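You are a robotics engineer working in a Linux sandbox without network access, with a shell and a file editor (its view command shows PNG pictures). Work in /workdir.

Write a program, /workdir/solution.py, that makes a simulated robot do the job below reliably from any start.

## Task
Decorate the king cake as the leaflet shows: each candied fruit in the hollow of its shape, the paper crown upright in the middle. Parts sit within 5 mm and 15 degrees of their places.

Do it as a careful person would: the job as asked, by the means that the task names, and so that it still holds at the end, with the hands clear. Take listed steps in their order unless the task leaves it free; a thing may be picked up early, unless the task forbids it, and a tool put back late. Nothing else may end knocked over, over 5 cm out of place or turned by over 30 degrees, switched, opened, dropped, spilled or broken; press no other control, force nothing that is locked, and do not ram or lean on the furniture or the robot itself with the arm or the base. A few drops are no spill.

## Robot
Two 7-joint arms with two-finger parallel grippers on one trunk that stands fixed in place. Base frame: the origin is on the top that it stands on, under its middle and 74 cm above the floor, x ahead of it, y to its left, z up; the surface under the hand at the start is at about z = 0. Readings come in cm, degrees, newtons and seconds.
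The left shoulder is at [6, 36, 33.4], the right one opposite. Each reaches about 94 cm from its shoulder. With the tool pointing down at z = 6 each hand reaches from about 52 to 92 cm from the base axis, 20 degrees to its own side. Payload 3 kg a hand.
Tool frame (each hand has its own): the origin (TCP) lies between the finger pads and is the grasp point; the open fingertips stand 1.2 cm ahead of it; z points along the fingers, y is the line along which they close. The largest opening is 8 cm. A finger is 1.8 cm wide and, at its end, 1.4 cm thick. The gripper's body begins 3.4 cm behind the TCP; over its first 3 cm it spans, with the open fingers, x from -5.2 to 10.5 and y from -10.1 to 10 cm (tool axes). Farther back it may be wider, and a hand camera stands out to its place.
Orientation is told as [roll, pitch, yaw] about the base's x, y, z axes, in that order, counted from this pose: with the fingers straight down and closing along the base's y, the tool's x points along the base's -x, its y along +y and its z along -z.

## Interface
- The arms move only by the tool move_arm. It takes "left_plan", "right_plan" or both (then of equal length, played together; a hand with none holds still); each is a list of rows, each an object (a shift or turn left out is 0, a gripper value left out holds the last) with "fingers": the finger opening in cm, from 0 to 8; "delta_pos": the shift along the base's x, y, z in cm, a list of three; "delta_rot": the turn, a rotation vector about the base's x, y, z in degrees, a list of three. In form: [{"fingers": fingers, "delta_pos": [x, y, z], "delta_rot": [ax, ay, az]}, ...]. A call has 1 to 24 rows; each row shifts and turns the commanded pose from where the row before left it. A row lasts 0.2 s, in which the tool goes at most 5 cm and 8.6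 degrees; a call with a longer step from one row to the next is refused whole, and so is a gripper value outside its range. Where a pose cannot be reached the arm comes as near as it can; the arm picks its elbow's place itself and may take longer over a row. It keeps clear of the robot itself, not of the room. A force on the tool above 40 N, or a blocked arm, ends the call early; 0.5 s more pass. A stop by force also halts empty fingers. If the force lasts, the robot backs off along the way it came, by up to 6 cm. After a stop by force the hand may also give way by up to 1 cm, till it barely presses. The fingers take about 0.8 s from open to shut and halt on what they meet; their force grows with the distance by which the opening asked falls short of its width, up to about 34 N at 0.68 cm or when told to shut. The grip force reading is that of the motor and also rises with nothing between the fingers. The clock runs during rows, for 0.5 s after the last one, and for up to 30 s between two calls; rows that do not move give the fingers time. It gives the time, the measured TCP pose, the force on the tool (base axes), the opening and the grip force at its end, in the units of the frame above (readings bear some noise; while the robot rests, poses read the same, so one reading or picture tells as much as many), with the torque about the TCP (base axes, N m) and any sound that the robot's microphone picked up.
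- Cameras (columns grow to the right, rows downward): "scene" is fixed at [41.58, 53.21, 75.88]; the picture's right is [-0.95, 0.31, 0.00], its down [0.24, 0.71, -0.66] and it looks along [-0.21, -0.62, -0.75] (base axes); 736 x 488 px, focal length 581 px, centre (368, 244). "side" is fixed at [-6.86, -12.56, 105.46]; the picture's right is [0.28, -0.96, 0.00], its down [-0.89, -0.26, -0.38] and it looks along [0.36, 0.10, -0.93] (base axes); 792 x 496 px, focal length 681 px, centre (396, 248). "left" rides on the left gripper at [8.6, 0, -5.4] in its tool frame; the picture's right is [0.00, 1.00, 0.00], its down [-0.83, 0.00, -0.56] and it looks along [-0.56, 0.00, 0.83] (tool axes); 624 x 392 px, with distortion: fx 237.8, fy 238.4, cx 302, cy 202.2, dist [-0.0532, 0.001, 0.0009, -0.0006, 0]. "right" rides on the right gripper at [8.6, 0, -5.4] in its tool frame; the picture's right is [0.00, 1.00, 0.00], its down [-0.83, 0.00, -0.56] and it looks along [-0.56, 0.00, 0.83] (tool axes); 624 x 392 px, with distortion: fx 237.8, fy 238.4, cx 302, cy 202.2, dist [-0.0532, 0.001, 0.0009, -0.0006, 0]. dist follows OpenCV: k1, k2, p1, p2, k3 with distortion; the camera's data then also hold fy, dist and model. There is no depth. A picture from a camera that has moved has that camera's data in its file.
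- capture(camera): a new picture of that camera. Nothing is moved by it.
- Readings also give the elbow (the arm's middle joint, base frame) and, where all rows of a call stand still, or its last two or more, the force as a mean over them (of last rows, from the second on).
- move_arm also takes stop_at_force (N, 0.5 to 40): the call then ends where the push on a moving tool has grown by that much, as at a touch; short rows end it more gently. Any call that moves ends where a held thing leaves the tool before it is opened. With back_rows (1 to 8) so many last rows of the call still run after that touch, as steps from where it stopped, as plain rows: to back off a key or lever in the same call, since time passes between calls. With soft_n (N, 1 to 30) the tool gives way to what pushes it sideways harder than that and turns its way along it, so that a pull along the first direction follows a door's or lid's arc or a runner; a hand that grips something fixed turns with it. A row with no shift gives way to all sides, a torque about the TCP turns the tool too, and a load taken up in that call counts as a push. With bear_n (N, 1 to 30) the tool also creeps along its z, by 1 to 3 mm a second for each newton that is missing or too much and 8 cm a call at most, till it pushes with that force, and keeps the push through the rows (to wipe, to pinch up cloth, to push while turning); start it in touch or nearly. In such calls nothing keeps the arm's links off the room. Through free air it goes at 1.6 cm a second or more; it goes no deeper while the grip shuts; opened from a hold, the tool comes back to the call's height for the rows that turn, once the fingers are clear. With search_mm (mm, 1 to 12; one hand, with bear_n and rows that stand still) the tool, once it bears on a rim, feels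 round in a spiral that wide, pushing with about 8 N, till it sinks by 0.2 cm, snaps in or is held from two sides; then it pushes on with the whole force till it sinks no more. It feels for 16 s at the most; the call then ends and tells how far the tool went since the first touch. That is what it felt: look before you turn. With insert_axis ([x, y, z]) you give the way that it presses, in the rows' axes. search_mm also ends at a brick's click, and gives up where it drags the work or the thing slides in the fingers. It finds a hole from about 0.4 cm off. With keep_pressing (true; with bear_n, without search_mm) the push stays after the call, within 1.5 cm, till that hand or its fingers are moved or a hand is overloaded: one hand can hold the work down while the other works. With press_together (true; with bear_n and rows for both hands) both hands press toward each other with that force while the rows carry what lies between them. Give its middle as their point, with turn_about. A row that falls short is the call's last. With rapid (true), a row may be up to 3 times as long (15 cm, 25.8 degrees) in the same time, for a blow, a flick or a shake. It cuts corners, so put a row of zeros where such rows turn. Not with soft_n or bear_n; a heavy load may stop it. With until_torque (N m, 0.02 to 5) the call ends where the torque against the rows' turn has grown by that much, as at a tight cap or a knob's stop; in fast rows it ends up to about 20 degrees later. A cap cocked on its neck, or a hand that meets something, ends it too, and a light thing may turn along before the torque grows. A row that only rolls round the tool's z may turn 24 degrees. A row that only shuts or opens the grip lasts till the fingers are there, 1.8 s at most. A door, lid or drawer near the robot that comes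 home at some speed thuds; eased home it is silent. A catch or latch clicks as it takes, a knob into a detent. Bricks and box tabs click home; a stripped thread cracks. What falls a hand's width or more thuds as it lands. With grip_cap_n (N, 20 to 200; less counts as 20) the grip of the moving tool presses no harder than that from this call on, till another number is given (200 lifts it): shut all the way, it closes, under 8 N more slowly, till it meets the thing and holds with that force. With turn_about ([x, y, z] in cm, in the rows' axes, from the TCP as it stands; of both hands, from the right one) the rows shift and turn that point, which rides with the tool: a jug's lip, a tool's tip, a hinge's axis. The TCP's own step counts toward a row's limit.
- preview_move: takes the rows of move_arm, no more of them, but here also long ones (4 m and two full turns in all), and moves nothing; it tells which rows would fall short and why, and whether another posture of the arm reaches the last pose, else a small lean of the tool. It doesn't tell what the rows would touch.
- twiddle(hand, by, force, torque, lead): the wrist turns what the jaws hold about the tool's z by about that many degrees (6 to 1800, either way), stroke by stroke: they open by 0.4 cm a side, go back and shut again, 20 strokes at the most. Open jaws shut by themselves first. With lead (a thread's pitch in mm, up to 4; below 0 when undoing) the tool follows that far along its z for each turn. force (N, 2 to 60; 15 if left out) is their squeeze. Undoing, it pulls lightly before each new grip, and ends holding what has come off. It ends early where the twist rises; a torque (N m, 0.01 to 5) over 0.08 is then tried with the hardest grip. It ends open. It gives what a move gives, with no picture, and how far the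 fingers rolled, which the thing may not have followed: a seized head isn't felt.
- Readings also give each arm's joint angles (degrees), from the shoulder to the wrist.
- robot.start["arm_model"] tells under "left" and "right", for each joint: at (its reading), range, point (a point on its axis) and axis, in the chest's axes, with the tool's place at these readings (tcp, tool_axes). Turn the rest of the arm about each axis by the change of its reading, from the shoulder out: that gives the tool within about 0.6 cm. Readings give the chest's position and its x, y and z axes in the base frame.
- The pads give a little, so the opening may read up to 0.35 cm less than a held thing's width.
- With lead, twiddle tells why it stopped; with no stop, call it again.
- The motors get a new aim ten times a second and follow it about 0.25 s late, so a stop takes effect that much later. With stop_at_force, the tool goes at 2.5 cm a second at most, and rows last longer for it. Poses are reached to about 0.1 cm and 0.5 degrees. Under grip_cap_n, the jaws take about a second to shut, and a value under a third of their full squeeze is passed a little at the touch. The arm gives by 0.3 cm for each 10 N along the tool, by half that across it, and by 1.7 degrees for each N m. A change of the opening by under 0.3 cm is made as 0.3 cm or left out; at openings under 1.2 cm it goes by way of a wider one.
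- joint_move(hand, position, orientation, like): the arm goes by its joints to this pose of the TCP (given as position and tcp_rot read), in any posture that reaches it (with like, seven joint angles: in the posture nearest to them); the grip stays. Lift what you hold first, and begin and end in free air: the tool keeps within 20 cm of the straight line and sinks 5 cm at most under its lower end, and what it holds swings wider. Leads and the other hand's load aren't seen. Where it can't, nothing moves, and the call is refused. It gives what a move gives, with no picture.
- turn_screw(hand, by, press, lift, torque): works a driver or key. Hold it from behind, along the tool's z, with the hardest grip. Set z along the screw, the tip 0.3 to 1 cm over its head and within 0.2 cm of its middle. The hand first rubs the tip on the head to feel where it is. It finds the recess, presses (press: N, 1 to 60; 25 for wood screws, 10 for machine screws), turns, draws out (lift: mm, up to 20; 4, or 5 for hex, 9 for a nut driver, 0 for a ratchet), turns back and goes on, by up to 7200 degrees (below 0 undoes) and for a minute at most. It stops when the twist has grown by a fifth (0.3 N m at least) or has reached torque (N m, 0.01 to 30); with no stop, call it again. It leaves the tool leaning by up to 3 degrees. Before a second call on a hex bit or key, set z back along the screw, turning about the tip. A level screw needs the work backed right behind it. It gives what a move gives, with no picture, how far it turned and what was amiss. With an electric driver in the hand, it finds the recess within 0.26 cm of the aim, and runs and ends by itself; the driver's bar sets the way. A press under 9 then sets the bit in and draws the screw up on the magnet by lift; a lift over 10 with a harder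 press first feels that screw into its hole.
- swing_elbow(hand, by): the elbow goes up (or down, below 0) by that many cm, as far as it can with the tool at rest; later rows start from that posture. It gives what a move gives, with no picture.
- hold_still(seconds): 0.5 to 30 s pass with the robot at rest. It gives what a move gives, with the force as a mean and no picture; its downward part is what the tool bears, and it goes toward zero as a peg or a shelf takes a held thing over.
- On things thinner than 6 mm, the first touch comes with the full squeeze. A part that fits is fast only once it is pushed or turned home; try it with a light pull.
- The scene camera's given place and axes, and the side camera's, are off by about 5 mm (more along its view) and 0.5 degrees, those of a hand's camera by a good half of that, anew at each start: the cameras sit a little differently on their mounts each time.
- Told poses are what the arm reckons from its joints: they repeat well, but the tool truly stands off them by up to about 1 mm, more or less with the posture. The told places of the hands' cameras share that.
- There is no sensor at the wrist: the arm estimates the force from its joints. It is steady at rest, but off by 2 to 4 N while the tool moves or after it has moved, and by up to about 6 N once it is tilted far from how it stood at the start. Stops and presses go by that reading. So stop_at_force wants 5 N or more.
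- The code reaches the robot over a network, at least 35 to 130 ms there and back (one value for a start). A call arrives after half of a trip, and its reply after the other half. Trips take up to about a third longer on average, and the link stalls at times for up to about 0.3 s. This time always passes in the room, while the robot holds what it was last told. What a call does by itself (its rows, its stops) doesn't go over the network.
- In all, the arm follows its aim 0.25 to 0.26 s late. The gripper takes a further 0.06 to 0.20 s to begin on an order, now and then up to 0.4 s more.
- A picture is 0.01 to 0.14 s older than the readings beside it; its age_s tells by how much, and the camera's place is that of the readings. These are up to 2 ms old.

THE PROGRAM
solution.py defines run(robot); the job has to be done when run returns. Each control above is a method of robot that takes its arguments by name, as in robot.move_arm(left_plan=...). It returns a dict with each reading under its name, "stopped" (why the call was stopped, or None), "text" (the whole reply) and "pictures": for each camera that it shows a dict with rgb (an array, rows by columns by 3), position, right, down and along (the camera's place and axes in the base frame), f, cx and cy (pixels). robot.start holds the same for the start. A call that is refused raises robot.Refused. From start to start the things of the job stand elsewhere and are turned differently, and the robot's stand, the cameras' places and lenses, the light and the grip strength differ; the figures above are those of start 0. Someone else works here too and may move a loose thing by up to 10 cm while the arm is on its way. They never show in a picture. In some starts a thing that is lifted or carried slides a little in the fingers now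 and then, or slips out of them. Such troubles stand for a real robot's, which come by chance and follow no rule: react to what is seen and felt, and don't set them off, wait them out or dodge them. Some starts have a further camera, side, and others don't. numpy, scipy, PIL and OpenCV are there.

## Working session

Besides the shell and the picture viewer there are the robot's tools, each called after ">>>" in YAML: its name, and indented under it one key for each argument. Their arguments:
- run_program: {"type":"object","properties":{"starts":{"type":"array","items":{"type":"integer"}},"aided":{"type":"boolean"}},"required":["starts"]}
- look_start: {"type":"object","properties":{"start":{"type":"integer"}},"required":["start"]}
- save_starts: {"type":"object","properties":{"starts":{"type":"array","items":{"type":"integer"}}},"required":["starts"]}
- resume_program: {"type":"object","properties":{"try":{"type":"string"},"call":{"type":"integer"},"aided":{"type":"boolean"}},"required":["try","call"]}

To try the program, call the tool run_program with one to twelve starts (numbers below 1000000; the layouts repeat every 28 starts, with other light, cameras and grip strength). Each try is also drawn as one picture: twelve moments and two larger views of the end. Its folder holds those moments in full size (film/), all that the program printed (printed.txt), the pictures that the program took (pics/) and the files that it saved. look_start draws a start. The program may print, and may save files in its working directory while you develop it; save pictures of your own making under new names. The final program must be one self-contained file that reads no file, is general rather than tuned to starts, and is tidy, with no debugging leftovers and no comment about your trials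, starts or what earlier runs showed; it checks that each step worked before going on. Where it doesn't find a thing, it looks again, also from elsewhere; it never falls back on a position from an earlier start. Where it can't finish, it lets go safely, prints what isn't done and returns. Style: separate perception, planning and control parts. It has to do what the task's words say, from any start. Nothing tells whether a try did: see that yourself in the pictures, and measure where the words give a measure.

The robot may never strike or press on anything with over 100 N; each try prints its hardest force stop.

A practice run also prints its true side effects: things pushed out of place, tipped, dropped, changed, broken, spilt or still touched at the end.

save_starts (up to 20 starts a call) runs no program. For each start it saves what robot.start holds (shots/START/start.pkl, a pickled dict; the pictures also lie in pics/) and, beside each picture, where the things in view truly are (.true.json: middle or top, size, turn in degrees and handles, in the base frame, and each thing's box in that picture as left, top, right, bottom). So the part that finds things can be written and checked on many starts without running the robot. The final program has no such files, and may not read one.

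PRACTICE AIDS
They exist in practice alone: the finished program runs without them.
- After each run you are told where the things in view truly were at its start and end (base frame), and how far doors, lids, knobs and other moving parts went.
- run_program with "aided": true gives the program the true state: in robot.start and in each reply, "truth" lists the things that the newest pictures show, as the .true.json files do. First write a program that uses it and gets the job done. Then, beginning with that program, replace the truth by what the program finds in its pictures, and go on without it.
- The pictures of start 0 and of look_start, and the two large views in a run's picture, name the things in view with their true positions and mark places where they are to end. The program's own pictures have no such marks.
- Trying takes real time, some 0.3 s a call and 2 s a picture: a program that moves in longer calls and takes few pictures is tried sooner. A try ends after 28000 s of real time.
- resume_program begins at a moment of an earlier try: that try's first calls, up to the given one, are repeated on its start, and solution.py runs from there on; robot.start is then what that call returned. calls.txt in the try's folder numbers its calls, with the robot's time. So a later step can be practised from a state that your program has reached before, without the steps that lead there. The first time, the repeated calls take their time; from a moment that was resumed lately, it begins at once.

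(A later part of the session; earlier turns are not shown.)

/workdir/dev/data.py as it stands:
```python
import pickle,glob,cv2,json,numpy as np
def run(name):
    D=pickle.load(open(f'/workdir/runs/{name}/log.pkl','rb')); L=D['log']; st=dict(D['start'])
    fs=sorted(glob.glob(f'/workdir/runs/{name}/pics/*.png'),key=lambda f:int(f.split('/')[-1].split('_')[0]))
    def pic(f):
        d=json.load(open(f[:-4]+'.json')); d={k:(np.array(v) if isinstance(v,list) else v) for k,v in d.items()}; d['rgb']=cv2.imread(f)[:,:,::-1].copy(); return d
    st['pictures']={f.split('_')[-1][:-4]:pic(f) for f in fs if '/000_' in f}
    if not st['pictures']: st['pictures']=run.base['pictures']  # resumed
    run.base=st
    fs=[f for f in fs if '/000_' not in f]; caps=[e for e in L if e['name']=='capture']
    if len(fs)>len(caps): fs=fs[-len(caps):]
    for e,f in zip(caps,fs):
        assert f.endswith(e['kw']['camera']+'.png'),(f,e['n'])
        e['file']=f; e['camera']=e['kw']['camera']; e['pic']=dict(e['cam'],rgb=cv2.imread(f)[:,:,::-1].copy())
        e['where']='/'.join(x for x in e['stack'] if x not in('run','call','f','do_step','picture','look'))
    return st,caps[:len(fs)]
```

View /workdir/dev/t.png

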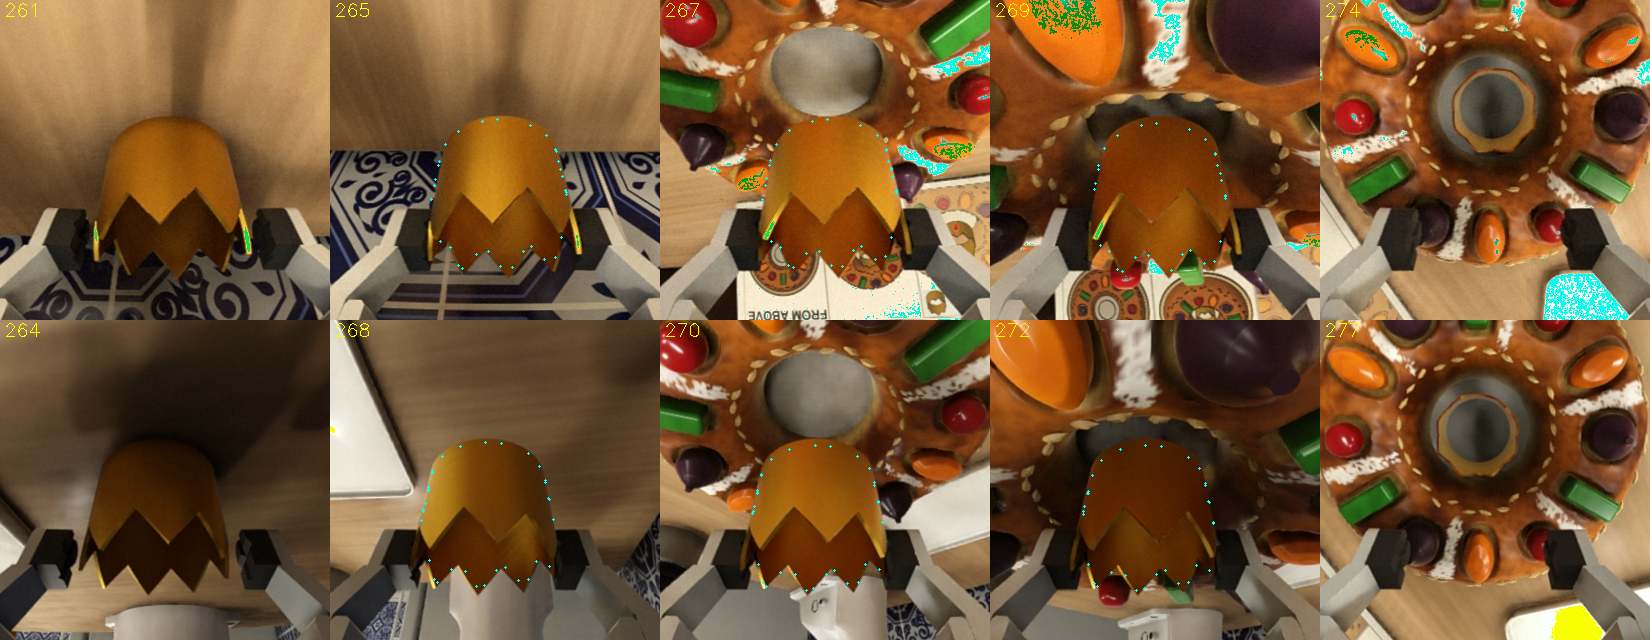

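```bash
cd /workdir && awk 'length>120 {print FILENAME": "FNR}' src/*.py; wc -l src/*.py; cat dev/build.sh; cat src/a_common.py
```

```text
   305 src/a_common.py
   544 src/b_perception.py
   693 src/c_planning.py
   143 src/d_control.py
   431 src/e_job.py
  2116 total
#!/bin/bash
# usage: build.sh final | dev
cd /workdir; cat src/*.py > solution.py
[ $1 = dev ] && cat dev/hooks.py >> solution.py
python3 -m py_compile solution.py && wc -l solution.py
"""Decorate the king cake: twelve candied fruits into their hollows, then the paper crown.

Parts: the things of the job, perception, planning, control, and the job that joins them.
Lengths are in cm, forces in N, angles in radians unless a name says degrees.
"""
import itertools
from collections import Counter
from contextlib import suppress
from copy import copy
from dataclasses import dataclass, field, replace

import cv2
import numpy as np
from scipy import ndimage
from scipy.optimize import least_squares, linear_sum_assignment
from scipy.sparse.csgraph import dijkstra
from scipy.spatial.transform import Rotation

# ======================================================================================
# The things of the job
# ======================================================================================

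HANDS = ("left", "right")
UP = np.array([0.0, 0.0, 1.0])
TOOL_DOWN = np.diag([-1.0, 1.0, -1.0])
FINGERTIP = 1.2           # how far the fingertips stand ahead of the TCP
FINGER_HALF_WIDTH = 0.9


def turn_z(angle):
    return Rotation.from_euler("z", angle).as_matrix()


def turn_y(angle):
    return Rotation.from_euler("y", angle).as_matrix()


def turn_x(angle):
    return Rotation.from_euler("x", angle).as_matrix()


def turns_between(rot_from, rot_to):
    """Rotation vectors that lead from one orientation to another."""
    return Rotation.from_matrix(rot_to @ np.swapaxes(rot_from, -1, -2)).as_rotvec()


def heading(angle):
    """The level unit vectors at the given angles."""
    angle = np.asarray(angle, float)
    return np.stack([np.cos(angle), np.sin(angle), np.zeros_like(angle)], -1)


def wrap(angle, period=2 * np.pi):
    return (angle + period / 2) % period - period / 2


def other_hand(hand):
    return HANDS[1 - HANDS.index(hand)]


def tool_pose(reply, hand):
    """The TCP and the tool's orientation, as a reply of the robot tells them."""
    turn = Rotation.from_euler("xyz", reply[f"{hand}_tcp_rot"], degrees=True)
    return np.array(reply[f"{hand}_position"], float), turn.as_matrix() @ TOOL_DOWN


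def oval(length, width, squareness=2.0, count=32):
    """Points round a level oval; it is an ellipse at a squareness of 2."""
    circle = heading(np.linspace(0, 2 * np.pi, count, endpoint=False))
    return circle / np.linalg.norm(circle, squareness, axis=1, keepdims=True) * [length / 2, width / 2, 0]


def layered(length, width, layers, squareness=2.0):
    """Points on a stack of ovals, each given as (height, share of the full size)."""
    return np.vstack([oval(length, width, squareness) * share + z * UP for z, share in layers])


def bevelled_bar(length, width, height, bevel):
    half = np.array([length, width, height]) / 2
    corners = np.array(list(itertools.product((-1, 1), repeat=3)))
    faces = [corners * (half - bevel * (1 - axis)) for axis in np.eye(3)]
    return np.vstack(faces) + height / 2 * UP


def crown_wall(radii, band, height):
    """The flat pieces of a crown's wall, two to each spike."""
    corners = [[heading(i * np.pi / CROWN_SPIKES) * radius + z * UP for radius in radii for z in (0, top)]
               for i, top in enumerate([band, height] * CROWN_SPIKES)]
    return tuple(np.array(corners[i - 1] + corners[i]) for i in range(len(corners)))


@dataclass(frozen=True)
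class Colour:
    """Ranges of hue (degrees, red at 0), saturation and brightness."""
    hue: tuple
    saturation: tuple
    brightness: tuple = (-10, 300)
    gloom: float = 25.0     # the brightness under which it can't be told from other colours
    sheen: "Colour" = None  # how it may look where it mirrors the light

    def match(self, rgb):
        """From 0 to 1, how well each pixel of a picture fits."""
        hue, saturation, brightness = cv2.split(cv2.cvtColor(np.maximum(rgb, 0), cv2.COLOR_RGB2HSV))
        fit = 1.0
        for value, (low, high), soft in ((wrap(hue, 360), self.hue, 6), (saturation, self.saturation, 0.12),
                                         (brightness, self.brightness, 20)):
            fit = fit * np.clip(np.minimum(value - low, high - value) / soft + 0.5, 0, 1)
        return fit

    def may_match(self, rgb):
        fit = np.maximum(self.match(rgb), np.clip((self.gloom - rgb.max(-1)) / 15, 0, 1))
        return np.maximum(fit, self.sheen.match(rgb)) if self.sheen else fit


@dataclass(frozen=True, eq=False)
class Kind:
    """A kind of part. Its frame lies in the middle of its foot, x along its length."""
    name: str
    length: float
    width: float
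    height: float
    grip_level: float      # height of the fingertips over its foot while it is held
    bite: float            # how far under its width the fingers shut for a firm grip; 0 if it bears none
    colour: Colour
    pieces: tuple          # sets of points whose hulls make up its shape
    hollow: tuple = ()     # length, width and squareness of its hollow in the cake
    period: float = 0.0    # the least turn after which it looks the same; 0 if it always does
    nip: float = 0.0       # the bite of a light grip, for what strong jaws would crush

    @property
    def is_round(self):
        return self.length == self.width


CROWN_SPIKES = 8
ORANGE = Kind("orange", 3.7, 2.0, 1.5, 0.4, 0.34, Colour((11, 39), (0.62, 2)),
              (layered(3.64, 1.92, [(0, 0.66), (0.25, 0.97), (0.55, 1), (0.9, 0.94), (1.25, 0.73), (1.5, 0.33)], 1.8),),
              (4.75, 2.5, 2.1), np.pi)
STRIP = Kind("pumpkin strip", 3.7, 1.4, 1.4, 0.5, 0.18, Colour((65, 140), (0.28, 2)),
             (bevelled_bar(3.57, 1.35, 1.36, 0.16),), (4.83, 1.9, 4.6), np.pi)
FIG = Kind("fig", 2.8, 2.8, 2.8, 0.45, 0.46,
           Colour((-50, 9), (0.18, 0.66), (-10, 170), 45, Colour((-200, 200), (-1, 0.36), (-10, 90))),
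           (layered(2.74, 2.74, [(0, 0.51), (0.3, 0.92), (0.7, 1), (1.1, 0.99), (1.5, 0.8), (2.8, 0.04)]),),
           (3.3, 3.3, 2.3), nip=0.17)
CHERRY = Kind("cherry", 2.1, 2.1, 1.9, 0.45, 0.42, Colour((-12, 10), (0.6, 2)),
              (layered(1.97, 1.97, [(0, 0.6), (0.25, 0.82), (0.6, 0.99), (0.95, 1), (1.3, 0.97), (1.65, 0.76),
                                    (1.87, 0.22)]),), (2.6, 2.6, 2.4), nip=0.12)
CROWN = Kind("paper crown", 5.6, 5.6, 4.0, 2.7, 0.0, Colour((17, 52), (0.68, 2)),
             crown_wall((2.68, 2.8), 2.93, 4.12), period=2 * np.pi / CROWN_SPIKES, nip=0.25)
CROWN_CORE = replace(CROWN, length=0.1, width=0.1, height=3.1, grip_level=2.0)  # what fingers that fill it stand round

FRUITS = (ORANGE, STRIP, FIG, CHERRY)
LEAFLET_STEPS = (*FRUITS, CROWN)
HOLLOW_KINDS = (STRIP, FIG, ORANGE, CHERRY) * 3     # anticlockwise, evenly spaced
HOLLOW_RING = 8.2
HOLLOW_FLOOR = 4.8
HOLLOW_RIM = 5.16
CAKE_TOP = 5.6
CAKE_HALF_WIDTH = 4.2
CAKE_ROUNDING = 2.75
PLATE_RADIUS = 13.6
PLATE_TOP = 0.4
DISH_SIZE = (21.0, 16.0)
DISH_FLOOR = 0.4
DISH_RIM = 1.2
LEAFLET_WIDTH = 42.0
LEAFLET_HEIGHT = 26.5
LEAFLET_LEAN = np.radians(26.5)
LEAFLET_DEPTH = 19.5
ARM_FOOT_RADIUS = 8.6
CLUTTER_FRONT = 16.0    # x from which on other things may stand
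PLACE_TOLERANCE = 0.5
TURN_TOLERANCE = np.radians(15)
SAFE_SHARE = 0.72       # of the tolerances: the rest is left for errors of measurement


@dataclass(eq=False)
class Part:
    """A fruit or the crown, or a seat where one is to go."""
    kind: Kind
    foot: np.ndarray
    rot: np.ndarray
    doubt: float = np.inf    # how far off its measured place may be

    @property
    def yaw(self):
        return np.arctan2(self.rot[1, 0], self.rot[0, 0])

    @property
    def middle(self):
        return self.foot + self.rot[:, 2] * self.kind.height / 2

    def pieces(self):
        return [self.foot + piece @ self.rot.T for piece in self.kind.pieces]

    def points(self):
        return np.vstack(self.pieces())

    def twist_to(self, other):
        """The least turn about the upright that lines it up with the other."""
        return 0.0 if self.kind.is_round else wrap(other.yaw - self.yaw, np.pi)

    def shifted_to(self, other):
        return replace(self, foot=other.foot, rot=turn_z(self.twist_to(other)) @ self.rot)

    def misfit(self, other):
        """How far it lies from the other's place, and how far it is turned or tilted from it."""
        tilt = np.arccos(np.clip(self.rot[:, 2] @ other.rot[:, 2], -1, 1))
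        return np.linalg.norm(self.middle - other.middle), max(abs(self.twist_to(other)), tilt)

    def lies_in(self, seat):
        """Whether it is in the seat's hollow, or the crown in the cake's hole, be it well placed or not."""
        shift, turn = self.misfit(seat)
        return self.kind is seat.kind and shift < (CROWN.width / 2 if self.kind is CROWN else 0.75) and turn < 0.6

    def sits_in(self, seat, share=SAFE_SHARE):
        shift, turn = self.misfit(seat)
        return self.kind is seat.kind and shift < share * PLACE_TOLERANCE and turn < share * TURN_TOLERANCE


@dataclass(eq=False)
class Flat:
    """The level pose of something that stands on the table."""
    xy: np.ndarray
    yaw: float

    def to_base(self, local):
        return np.asarray(local, float) @ turn_z(self.yaw).T + np.append(self.xy, 0)

    def to_local(self, points):
        return (np.asarray(points, float) - np.append(self.xy, 0)) @ turn_z(self.yaw)


def cake_seats(cake):
    """The twelve seats of the fruits and, last, that of the crown."""
    angles = np.arange(len(HOLLOW_KINDS)) * 2 * np.pi / len(HOLLOW_KINDS)
    seats = [Part(kind, cake.to_base(heading(a) * HOLLOW_RING + HOLLOW_FLOOR * UP), turn_z(cake.yaw + a))
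             for kind, a in zip(HOLLOW_KINDS, angles)]
    return seats + [Part(CROWN, cake.to_base(PLATE_TOP * UP), turn_z(cake.yaw))]


@dataclass
class Scene:
    """What is known of the table and of all that stands on it."""
    cake: Flat = None
    seats: list = field(default_factory=list)
    dishes: list = field(default_factory=list)
    parts: list = field(default_factory=list)
    leaflets: list = field(default_factory=list)  # the middle of each one's front edge; x leads behind it
    far_edge: float = np.inf                      # x of the wall ahead
    right_edge: float = -np.inf                   # y of the wall on the right
    left_edge: float = np.inf                     # y from which on other things stand on the table
    arm_feet: tuple = ()                          # where the arms stand on the table

    def put_cake(self, cake):
        """Takes a new pose of the cake; its seats and what lies on it go along."""
        if self.cake is None:
            self.seats = cake_seats(cake)
        else:
            for part in self.seats + [part for part in self.parts if self.is_on_cake(part.foot)]:
                part.foot = cake.to_base(self.cake.to_local(part.foot))
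                part.rot = turn_z(cake.yaw - self.cake.yaw) @ part.rot
        self.cake = cake

    def is_on_cake(self, point):
        return np.linalg.norm(point[:2] - self.cake.xy) < HOLLOW_RING + CAKE_HALF_WIDTH

    def rests_on_cake(self, part):
        return self.is_on_cake(part.foot) and part.foot[2] < self.level_under(part.foot) + 0.9

    def is_on_table(self, point):
        return (-5 < point[0] < self.far_edge and self.right_edge < point[1] < self.left_edge - 2
                and all(np.linalg.norm(point[:2] - foot) > ARM_FOOT_RADIUS + 1 for foot in self.arm_feet))

    def dish_under(self, point):
        return next((dish for dish in self.dishes
                     if np.all(np.abs(dish.to_local(point)[:2]) < np.array(DISH_SIZE) / 2)), None)

    def level_under(self, point):
        """The height at which a part would rest there."""
        from_middle = np.linalg.norm(point[:2] - self.cake.xy)
        if abs(from_middle - HOLLOW_RING) < CAKE_HALF_WIDTH - 1:
            in_hollow = any(np.linalg.norm(seat.foot[:2] - point[:2]) < 0.8 for seat in self.seats)
            return HOLLOW_FLOOR if in_hollow else CAKE_TOP
        if from_middle < PLATE_RADIUS:
            return PLATE_TOP
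        return DISH_FLOOR if self.dish_under(point) else 0.0

    def seat_of(self, part):
        return next((seat for seat in self.seats if part.lies_in(seat)), None)

    def empty_seats(self, kind):
        return [seat for seat in self.seats
                if seat.kind is kind and not any(part.lies_in(seat) for part in self.parts)]

    def loose_parts(self, kind):
        return [part for part in self.parts if part.kind is kind and not self.seat_of(part)]

    def near_misses(self, kind):
        """The parts of the kind that lie in a seat, but not well."""
        return [part for part in self.parts
                if part.kind is kind and self.seat_of(part) and not part.sits_in(self.seat_of(part))]

    def unfinished_seats(self):
        return [seat for seat in self.seats if not any(part.sits_in(seat, share=1.0) for part in self.parts)]
```

```bash
cd /workdir && cat src/d_control.py
```

```text
# ======================================================================================
# Control
# ======================================================================================

ROWS_PER_CALL = 24
TOUCH_FORCE = 7.0
LEAST_SQUEEZE = 1.0
DEEPER_BITES = (0.0, 0.15, 0.3)
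STRONG_JAWS = 49.0      # squeeze for each cm of bite
LEAST_STROKE = 0.3      # the fingers make no shorter stroke than this
SHORT_ORDER = 0.2       # a change of the opening that they carry out as their least stroke


class Mishap(Exception):
    """A step did not work as planned."""


class Blocked(Mishap):
    """A move did not get to its end."""


class Declined(Blocked):
    """The robot refused a move, and nothing has moved."""


class Slipped(Mishap):
    """The fingers have lost their part."""


def plan_rows(pose, points, rot, step):
    """Rows that lead from a pose straight through the points, turning on the way to the first."""
    position, turn, rows = pose[0], np.degrees(turns_between(pose[1], rot)), []
    for point in points:
        count = int(np.ceil(max(np.linalg.norm(point - position) / step, np.linalg.norm(turn) / 6, 0.01)))
        rows += [{"delta_pos": ((point - position) / count).tolist(), "delta_rot": (turn / count).tolist()}] * count
        position, turn = point, np.zeros(3)
    return rows


class Hands:
    """Moves the arms, works the fingers and keeps the latest readings."""

    def __init__(self, robot):
        self.robot, self.reply = robot, robot.start
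        self.aims = {hand: self.pose(hand) for hand in HANDS}
        self.strengths = []     # of the jaws, as each grip so far has shown it

    def pose(self, hand):
        return tool_pose(self.reply, hand)

    def posture(self, hand):
        return np.radians(self.reply[f"{hand}_joint angles"])

    def opening(self, hand):
        return self.reply[f"{hand}_opening"]

    def squeeze(self, hand):
        return self.reply[f"{hand}_grip_force"]

    def is_holding(self, hand):
        """Whether the fingers squeeze something. A weak reading is confirmed by a second one at rest."""
        if self.squeeze(hand) <= LEAST_SQUEEZE / 2:
            self.call("hold_still", seconds=0.7)
        return self.squeeze(hand) > LEAST_SQUEEZE / 2

    def picture(self, camera):
        return self.robot.capture(camera=camera)["pictures"][camera]

    def move(self, hand, points, rot=None, step=2.5, feel=False):
        """Leads the TCP straight through the points; the turn is made on the way to the first."""
        rot = self.aims[hand][1] if rot is None else rot
        guard = {"stop_at_force": TOUCH_FORCE} if feel else {}

        def drive():
            rows = plan_rows(self.aims[hand], points, rot, step)
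            for first in range(0, len(rows), ROWS_PER_CALL):
                self.call("move_arm", **{f"{hand}_plan": rows[first:first + ROWS_PER_CALL]}, **guard)
                if self.reply["stopped"]:
                    break

        self.arrive(hand, points[-1], rot, drive)

    def joint_move(self, hand, position, rot, posture):
        orientation = Rotation.from_matrix(rot @ TOOL_DOWN).as_euler("xyz", degrees=True)
        self.arrive(hand, position, rot, lambda: self.call(
            "joint_move", hand=hand, position=position.tolist(), orientation=orientation.tolist(),
            like=np.degrees(posture).tolist()))

    def arrive(self, hand, position, rot, drive):
        """Drives to a pose and checks it. Where a loss is told but the fingers still hold, it drives on."""
        for _ in range(4):
            drive()
            there, there_rot = self.pose(hand)
            miss = np.linalg.norm(there - position) + 8 * np.linalg.norm(turns_between(there_rot, rot))
            stopped = self.reply["stopped"]
            self.aims[hand] = (position, rot) if miss < 0.4 and not stopped else (there, there_rot)
            if "left the tool" not in (stopped or ""):
                break
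            if not self.is_holding(hand):
                raise Slipped(f"the {hand} hand has lost its part")
        if miss > (0.4 if stopped else 1.0):
            raise Blocked(f"the {hand} hand did not get there: {stopped or 'it fell short'}")

    def set_fingers(self, hand, opening):
        """Orders an opening, and once more if a stop has halted the empty fingers."""
        for _ in range(2):
            if abs(self.opening(hand) - opening) > 0.05:
                self.call("move_arm", **{f"{hand}_plan": [{"fingers": round(float(opening), 2)}]})
            if not self.reply["stopped"] or self.is_holding(hand):
                return

    def grip_gently(self, hand, kind, span):
        """Shuts the fingers just under the span, a little tighter at each try, till they hold the part."""
        wide, is_strong = self.opening(hand), np.median(self.strengths or [np.inf]) > STRONG_JAWS
        for deeper in DEEPER_BITES:
            if kind.nip and (is_strong or not kind.bite):
                self.nip(hand, span - kind.nip - deeper)
            else:
                self.bite(hand, span - kind.bite - deeper)
            if self.squeeze(hand) > LEAST_SQUEEZE:
                return
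            self.set_fingers(hand, wide)
        raise Mishap("the fingers met nothing")

    def bite(self, hand, opening):
        """Orders the opening, and notes how strong the jaws are if a part keeps them from it."""
        self.set_fingers(hand, opening)
        shortfall = self.opening(hand) - opening
        if 0.1 < shortfall < 0.6:
            self.strengths.append(self.squeeze(hand) / shortfall)

    def nip(self, hand, opening):
        """Shuts to the opening by a stroke that overshoots its order, since jaws press on where they fall short."""
        self.set_fingers(hand, opening + LEAST_STROKE)
        self.set_fingers(hand, self.opening(hand) - SHORT_ORDER)

    def call(self, control, **arguments):
        try:
            self.reply = getattr(self.robot, control)(**arguments)
        except self.robot.Refused as refusal:
            raise Declined(f"{control} was refused: {refusal}") from refusal
```

```bash
cd /workdir && cat src/e_job.py
```

```text
# ======================================================================================
# The job
# ======================================================================================

TRIES_PER_STEP = 14
TRIES_PER_PLACE = 5
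TRIES_PER_NUDGE = 3
OVERVIEW_DISTANCE = 40.0
TABLE_VIEW_DISTANCE = 30.0
CAKE_VIEW_DISTANCES = (28.0, 24.0, 20.0)
CLOSE_VIEW_DISTANCE = 18.0
NEARLY_SHUT = 0.4


class Rig:
    """The robot in its scene: it goes by the planner's routes and takes views for the perception."""

    def __init__(self, robot):
        self.start = robot.start
        self.scene = Scene()
        self.hands = Hands(robot)
        self.planner = Planner(robot.start, self.scene)
        self.eyes = Perception(self.scene, robot.start)
        self.scene.arm_feet = tuple(arm.shoulder[:2] for arm in self.planner.arms.values())
        self.loads = {}     # the part that a hand holds, in its tool frame

    def look(self, camera):
        return self.eyes.view(self.hands.picture(camera), camera, self.hands.reply)

    def travel(self, hand, goal):
        """Brings the arm into a posture along a clear route."""
        if np.abs(self.hands.posture(hand) - goal).max() < 0.06:
            return
        points = hand_points(self.hands.opening(hand), self.loads.get(hand))
        stops = self.planner.route(hand, self.hands.posture(hand), goal, self.hands.posture(other_hand(hand)), points)
        if stops is None:
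            raise Blocked(f"the {hand} arm has no clear route")
        for stop in stops:
            try:
                self.swing(hand, stop)
            except Blocked:
                self.planner.shun(hand, stop)
                raise

    def swing(self, hand, goal, splits=2):
        """A straight joint move. What the robot refuses is made in halves, and at last along a straight line."""
        _, _, position, rot = self.planner.arms[hand].frames(goal)
        try:
            self.hands.joint_move(hand, position[0], rot[0], goal)
        except Declined:
            if splits:
                self.swing(hand, (self.hands.posture(hand) + goal) / 2, splits - 1)
                self.swing(hand, goal, splits - 1)
            else:
                self.hands.move(hand, position, rot[0])

    def park(self, hand):
        self.travel(hand, self.planner.rest[hand])

    def rise(self, hand, level):
        position, _ = self.hands.aims[hand]
        if position[2] < level - 0.3:
            with suppress(Mishap):
                self.hands.move(hand, [np.append(position[:2], level)])

    def look_from(self, hand, viewpoints):
        """A view from the first of the viewpoints that the arm gets to, and that viewpoint's bearing."""
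        for _, bearing, posture in viewpoints[:4]:
            with suppress(Blocked):
                self.park(other_hand(hand))
                self.travel(hand, posture)
                return self.look(hand), bearing
        raise Mishap(f"the {hand} hand has no place to look from")

    def look_at(self, point, distance, hands=None):
        """A view of the point from the hand that has it easiest."""
        options = {hand: self.planner.viewpoints(hand, point, distance) for hand in hands or self.planner.working_hands}
        hand = min(options, key=lambda hand: options[hand][0][0] if options[hand] else np.inf)
        return self.look_from(hand, options[hand])[0]

    @property
    def cake_middle(self):
        return np.append(self.scene.cake.xy, CAKE_TOP)


class Survey(Rig):
    """Finds the things of the job."""

    def survey(self):
        views = [self.eyes.view(self.start["pictures"][hand], hand, self.start) for hand in HANDS]
        for hand in HANDS:
            self.rise(hand, HIGH_LEVEL)
            views.append(self.look(hand))
        self.map_table(views)
        for hand in HANDS:
            with suppress(Blocked):
                self.park(hand)
        parked = [self.look(camera) for camera in self.start["pictures"]]
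        views += parked + [self.find_cake(parked)]
        self.map_table(views)
        self.enlist_hands([], views)
        if not self.planner.working_hands:
            raise Mishap("no hand gets a good view of the cake")
        for side in (1, -1):
            with suppress(Mishap):
                views.append(self.look_at(np.append(self.scene.cake.xy + [0, 29 * side], 0), TABLE_VIEW_DISTANCE))
        self.map_table(views)
        for view in views[:-3:-1]:
            self.eyes.spot_parts(view)

    def map_table(self, views):
        self.eyes.map_table(views)
        self.planner.choose_rest()

    def find_cake(self, views):
        """Looks for the cake in the views, then along the table, till a view from above confirms it. Gives that."""
        for lookout in [None, *self.planner.lookouts(np.array([30.0, 0.0, 0.0]))]:
            with suppress(Mishap):
                if lookout is not None:
                    views = [self.look_at(lookout, OVERVIEW_DISTANCE)]
                if self.eyes.find_cake(views):
                    overview = self.look_at(self.cake_middle, OVERVIEW_DISTANCE)
                    if self.eyes.find_cake([overview], self.scene.cake):
                        return overview
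            self.scene.cake = None
        raise Mishap("the cake is not to be seen")

    def enlist_hands(self, calibrated, views):
        """Only a hand whose camera is calibrated is given work."""
        self.planner.working_hands = [hand for hand in HANDS if hand in calibrated or self.calibrate(hand, views)]

    def calibrate(self, hand, views):
        """Fits the cake and the hand's camera to views from bearings as far apart as the arm allows."""
        bearings = []

        def price(viewpoint):
            return viewpoint[0] - 2.5 * min((abs(wrap(viewpoint[1] - bearing)) for bearing in bearings), default=0)

        for distance in CAKE_VIEW_DISTANCES:
            with suppress(Mishap):
                viewpoints = self.planner.viewpoints(hand, self.cake_middle, distance)
                view, bearing = self.look_from(hand, sorted(viewpoints, key=price))
                views.append(view)
                if self.eyes.fit_cake(view, calibrate=True):
                    bearings.append(bearing)
        return len(bearings) >= 2

    def follow_cake(self, hands=None):
        """Looks at the cake from above and, if it has moved, takes its pose anew. Gives the view."""
        for distance in (CAKE_VIEW_DISTANCES[1], TABLE_VIEW_DISTANCE, OVERVIEW_DISTANCE):
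            view = self.look_at(self.cake_middle, distance, hands)
            if not self.eyes.cake_has_moved(view):
                return view
            if self.eyes.find_cake([view], self.scene.cake) and self.eyes.fit_cake(view, calibrate=False):
                return view
        raise Mishap("the cake is not to be seen")

    def look_round(self, point):
        view = self.look_at(point, TABLE_VIEW_DISTANCE - 4)
        self.eyes.follow_dishes(view)
        self.eyes.spot_parts(view)

    def search(self, kind, near):
        """Looks round the table, beginning at a point, till there is a part of the kind for each empty seat."""
        for point in self.planner.lookouts(near):
            if len(self.scene.loose_parts(kind)) >= len(self.scene.empty_seats(kind)):
                return
            with suppress(Mishap):
                self.look_round(point)


class Job(Survey):
    """Works through the leaflet's steps and checks each of them."""

    def __init__(self, robot):
        super().__init__(robot)
        self.last_seen = {}     # for each kind, where the part that was handled last has been

    # ---- taking a part ---------------------------------------------------------------

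    def choose_transfer(self, kind):
        postures = {hand: self.hands.posture(hand) for hand in HANDS}
        task = self.scene.loose_parts(kind), self.scene.empty_seats(kind), postures
        for option in self.planner.options(*task):
            if self.planner.has_routes(option, postures[option.pick.hold.hand]):
                return option
        return None

    def pick_up(self, part, reach):
        """Closes in on the part, looking at each stage, and lifts it."""
        hand, kind = reach.hold.hand, part.kind
        self.last_seen[kind] = part.foot
        self.park(other_hand(hand))
        self.hands.set_fingers(hand, reach.opening)
        self.travel(hand, reach.posture)
        self.sight(part, reach, leeway=1.2)
        position, rot = reach.pose(part)
        above = max(kind.height, FIG.height) + 0.5 - kind.grip_level
        self.hands.move(hand, [np.append(position[:2], self.hands.aims[hand][0][2]), position + above * UP], rot)
        self.sight(part, reach, leeway=0.8)
        position, rot = reach.pose(part)
        self.hands.move(hand, [position + above * UP, position], rot, feel=True)
        if not self.eyes.is_there(self.look(hand), part):
            raise Mishap(f"the {kind.name} is not between the fingers")
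        self.hands.grip_gently(hand, kind, reach.hold.span(kind))
        self.loads[hand] = reach.hold.load(part, self.hands.pose(hand))
        self.scene.parts.remove(part)
        self.hands.move(hand, [hover_over(position, kind)], step=2.0)
        self.check_load(self.look(hand), hand)

    def sight(self, part, reach, leeway):
        """Looks at the part and its neighbours again, and makes sure that the reach still suits."""
        hand = reach.hold.hand
        view = self.look(hand)
        if not self.eyes.measure(view, part, leeway):
            self.scene.parts.remove(part)
            self.rise(hand, HOVER + 2)
            self.look_round(part.foot)
            raise Mishap(f"the {part.kind.name} is not where it was")
        self.eyes.spot_parts(view, but=part)
        if not self.planner.is_clear(reach, part):
            raise Mishap(f"there is no room for the fingers at the {part.kind.name}")

    def check_load(self, view, hand):
        """Makes sure that the hand still holds its part, and measures how it lies in the fingers now."""
        load = self.loads[hand]
        seen = self.eyes.measure_held(view, self.hands.pose(hand), load)
        if not (self.hands.is_holding(hand) or seen and load.kind is CROWN):
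            del self.loads[hand]
            self.track_fall(load.kind, self.hands.pose(hand)[0] * [1, 1, 0])
            raise Mishap(f"the {load.kind.name} has slipped out of the fingers")
        self.loads[hand] = seen or load

    def track_fall(self, kind, point):
        """Notes where a part fell. On the cake, where no search would find it, it is looked for at once."""
        self.last_seen[kind] = point
        if self.scene.is_on_cake(point):
            part = Part(kind, point + self.scene.level_under(point) * UP, np.eye(3))
            self.scene.parts.append(part)
            self.examine(part)

    # ---- setting it down -------------------------------------------------------------

    def deliver(self, hand, seat, reach):
        """Sets the held part down as planned or, failing that, in another way or place."""
        watch_cake = True
        for _ in range(TRIES_PER_PLACE):
            try:
                return self.set_down(hand, seat, reach, watch_cake)
            except Mishap as mishap:
                if hand not in self.loads:
                    raise
                self.rise(hand, HOVER + 2)
                self.check_load(self.look(hand), hand)
                print(f"Trying again: {mishap}.")
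                if isinstance(mishap, Blocked):
                    self.planner.shun(hand, reach.posture)
                elif not isinstance(mishap, Slipped):
                    self.follow_cake([hand])
                    watch_cake = False
                seat, reach = next(self.planner.places_for(seat, reach.hold), (seat, reach))
        raise Mishap(f"the {seat.kind.name} could not be set down")

    def set_down(self, hand, seat, reach, watch_cake):
        """Lets the part go in its seat and checks it: more closely if it has slid in the fingers or met something."""
        self.travel(hand, reach.posture)
        position, rot = self.aim_load(hand, seat, reach, watch_cake)
        self.hands.move(hand, [np.append(position[:2], self.hands.aims[hand][0][2]), position + 1.2 * UP], rot, 1.5)
        position, rot = self.aim_load(hand, seat, reach, watch_cake=False)
        self.hands.move(hand, [position + 1.2 * UP, position], rot, feel=True)
        is_doubtful = np.isinf(self.loads[hand].doubt) or self.hands.reply["stopped"]
        self.hands.set_fingers(hand, reach.opening)
        part = replace(seat, doubt=0.15)
        if seat.kind is CROWN:
            part.rot = turn_z(replace(seat, rot=rot @ self.loads[hand].rot).yaw)
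        self.scene.parts.append(part)
        self.last_seen[seat.kind] = seat.foot
        del self.loads[hand]
        self.hands.move(hand, [hover_over(position, seat.kind) + UP], step=1.5)
        if is_doubtful or not (self.eyes.measure(self.look(hand), part) and part.sits_in(seat)):
            self.examine(part)

    def aim_load(self, hand, seat, reach, watch_cake):
        """Looks at the held part and the cake. Gives the pose in which to let the part go."""
        view = self.look(hand)
        self.check_load(view, hand)
        if watch_cake and seat in self.scene.seats and self.eyes.cake_has_moved(view):
            raise Mishap("the cake is not where it was")
        return reach.release_pose(self.loads[hand], seat)

    def examine(self, part):
        """Measures a doubtful part from close above, and forgets it if it is not there."""
        view = self.look_at(part.middle, CLOSE_VIEW_DISTANCE)
        part.doubt = np.inf
        if not self.eyes.measure(view, part, 1.5, np.pi / 2):
            self.scene.parts.remove(part)
            self.eyes.spot_parts(view)

    def nudge(self, part, seat):
        """Shifts and turns a part into its place without lifting it: a fruit by its top, the crown from inside."""
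        kind = part.kind
        for reach in self.planner.nudges(part, seat)[:4]:
            hand, loose = reach.hold.hand, NEARLY_SHUT if kind is CROWN else reach.opening
            with suppress(Blocked):
                self.park(other_hand(hand))
                self.hands.set_fingers(hand, loose)
                self.travel(hand, reach.posture)
                break
        else:
            raise Mishap(f"no hand gets at the {kind.name}")
        position, rot = reach.pose(seat.shifted_to(part))
        with suppress(Mishap):
            self.hands.move(hand, [np.append(position[:2], self.hands.aims[hand][0][2]), position], rot, feel=True)
            if kind is CROWN:
                self.hands.set_fingers(hand, reach.opening)
            else:
                self.hands.grip_gently(hand, kind, kind.width)
            position, rot = reach.pose(seat)
            self.hands.move(hand, [position], rot, step=0.3, feel=True)
            part.foot = seat.foot
        self.hands.set_fingers(hand, loose)
        self.rise(hand, HOVER + 2)
        self.examine(part)

    def let_go(self, hand):
        """Lowers what the hand still holds onto the table, off the cake, and lets go."""
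        position, rot = self.hands.pose(hand)
        load = self.loads.pop(hand)
        foot = place = position + rot @ load.foot
        with suppress(Mishap):
            if self.scene.is_on_cake(foot):
                place = min((spot.foot for spot in self.planner.free_spots(load.kind)),
                            key=lambda spot: np.linalg.norm(spot - foot), default=foot)
            way = [np.append(place[:2], level) + position - foot for level in (foot[2], self.scene.level_under(place))]
            self.hands.move(hand, way, feel=True)
        self.hands.set_fingers(hand, self.hands.opening(hand) + 0.7)
        self.last_seen[load.kind] = place * [1, 1, 0]

    def recover(self):
        """Leaves both hands empty and up."""
        for hand in HANDS:
            if hand in self.loads:
                with suppress(Mishap):
                    self.rise(hand, HOVER)
                    self.check_load(self.look(hand), hand)
                    self.let_go(hand)
            self.rise(hand, HOVER + 2)

    # ---- the whole -------------------------------------------------------------------

    def carry_out(self, transfer):
        hand = transfer.pick.hold.hand
        try:
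            self.pick_up(transfer.part, transfer.pick)
        except Blocked:
            self.planner.shun(hand, transfer.pick.posture)
            raise
        self.deliver(hand, transfer.seat, transfer.place)

    def fill_seats(self, kind):
        """Brings parts of the kind to their seats till all are filled, or nothing more can be done."""
        looked_again = False
        for _ in range(TRIES_PER_STEP):
            self.search(kind, self.last_seen.get(kind, self.cake_middle - [0, 45, CAKE_TOP]))
            parts, seats = self.scene.loose_parts(kind), self.scene.empty_seats(kind)
            if not (parts and seats):
                return
            try:
                if transfer := self.choose_transfer(kind):
                    self.carry_out(transfer)
                elif not looked_again:
                    looked_again = True
                    self.enlist_hands(self.planner.working_hands, [])
                    self.look_round(min(parts, key=lambda part: part.misfit(seats[0])).foot)
                else:
                    print(f"No hand can bring the {kind.name} to its place now.")
                    return
            except Mishap as mishap:
                print(f"Trying again: {mishap}.")
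                self.recover()

    def do_step(self, kind):
        """One step of the leaflet. Near misses are put right at once, while there is room for the fingers."""
        self.fill_seats(kind)
        for _ in range(TRIES_PER_NUDGE):
            for part in self.scene.near_misses(kind):
                with suppress(Mishap):
                    self.nudge(part, self.scene.seat_of(part))

    def inspect(self):
        """Checks from above that all that was set down on the cake still sits in its place."""
        view = self.follow_cake()
        for part in self.eyes.landmark_parts():
            if not (self.eyes.measure(view, part, 0.5) and any(part.sits_in(seat) for seat in self.scene.seats)):
                self.examine(part)

    def decorate(self):
        self.survey()
        for steps in (FRUITS, LEAFLET_STEPS, LEAFLET_STEPS):
            for kind in steps:
                self.do_step(kind)
            with suppress(Mishap):
                self.inspect()
            if not self.scene.unfinished_seats():
                return

    def run(self):
        try:
            self.decorate()
        except Mishap as mishap:
            print(f"Giving up: {mishap}.")
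        self.recover()
        for hand in HANDS:
            with suppress(Blocked):
                self.park(hand)
        self.report()

    def report(self):
        missing = Counter(seat.kind.name for seat in self.scene.unfinished_seats())
        for name, count in missing.items():
            print(f"Not done: {count} x {name}.")
        if not self.scene.seats:
            print("Not done: nothing is on the cake.")
        elif not missing:
            print("The cake is decorated.")


def run(robot):
    Job(robot).run()
```

```bash
cd /workdir && ls -d */ | head; ls tries 2>/dev/null | tail -12; ls -d */062_start225* 2>/dev/null; cat dev/showlog.py | head -30; cat dev/resume.py | head -60
```

```text
__pycache__/
dev/
pics/
runs/
shots/
src/
start0/
runs/062_start225
import pickle,sys,numpy as np
L=pickle.load(open(f'runs/{sys.argv[1]}/log.pkl','rb'))['log']; a,b=int(sys.argv[2]),int(sys.argv[3])
for e in L:
    if not a<=e['n']<=b: continue
    kw=e['kw']; h=kw.get('hand') or kw.get('camera') or ('left' if 'left_plan' in kw else 'right')
    st='/'.join(x for x in e['stack'] if x not in('run','call','f','do_step','picture'))[-42:]
    if 'refused' in e: print(e['n'],e['name'],st,'REFUSED',np.round(kw.get('position',0),1),np.round(kw.get('orientation',0)),np.round(kw.get('like',0)),e['refused'][:60]); continue
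    r=e['read']
    if e['name']=='capture': print(e['n'],'cap',h,st); continue
    print(e['n'],e['name'][:5],h[0],st,r['time_s'],r[h+'_position'],r[h+'_tcp_rot'],'F',r[h+'_ft_force'],'o',r[h+'_opening'],r[h+'_grip_force'],[round(x) for x in r[h+'_joint angles']],r['stopped'] or '', [l for l in r['text'].split('\n') if 'sound' in l or 'heard' in l] or '')
"""usage: resume.py RUN N [extra python]  -> dev solution that restores the scene known at call N"""
import sys,pickle,base64,subprocess,zlib; sys.path.insert(0,'/workdir/dev')
import data,numpy as np
r,n=sys.argv[1],int(sys.argv[2])
st,C=data.run(r); L=pickle.load(open(f'/workdir/runs/{r}/log.pkl','rb'))['log']
s=next(e for e in L if e['n']>n and 'scene' in e)['scene']
for p in st['pictures'].values(): p.pop('rgb')
st.pop('truth',None)
blob=base64.b64encode(zlib.compress(pickle.dumps((st,s)))).decode()
subprocess.run(['/workdir/dev/build.sh','dev'])
open('/workdir/solution.py','a').write(f'''
import base64, zlib
def run(robot):
    global LOG, JOB
    st, s = pickle.loads(zlib.decompress(base64.b64decode("{blob}")))
    LOG = Logged(robot); now = LOG.start; LOG.start = st
    JOB = j = Job(LOG); j.hands.reply = now; j.hands.aims = {{h: j.hands.pose(h) for h in HANDS}}
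    N = {{k.name: k for k in LEAFLET_STEPS}}; sc = j.scene
    sc.put_cake(Flat(*s['cake'])); sc.parts = [Part(N[n], f, R, d) for n, f, R, d in s['parts']]
    sc.dishes = [Flat(*d) for d in s['dishes']]; sc.leaflets = [Flat(*d) for d in s['leaflets']]
    sc.far_edge, sc.right_edge, sc.left_edge = s['edges']
    for k, v in s['corr'].items(): j.eyes.corrections[k][:] = v
    j.eyes.casts.update(s['casts']); j.planner.choose_rest(); j.survey = lambda: None
    try:
        exec({sys.argv[3] if len(sys.argv)>3 else ''!r}, globals(), dict(j=j, sc=sc))
        j.run()
    except Exception: traceback.print_exc(file=sys.stdout)
    finally:
        pickle.dump(dict(log=LOG.log, notes=LOG.notes, end=_snap(), start={{k: v for k, v in st.items() if k != 'pictures'}}), open('log.pkl', 'wb'))
''')
```

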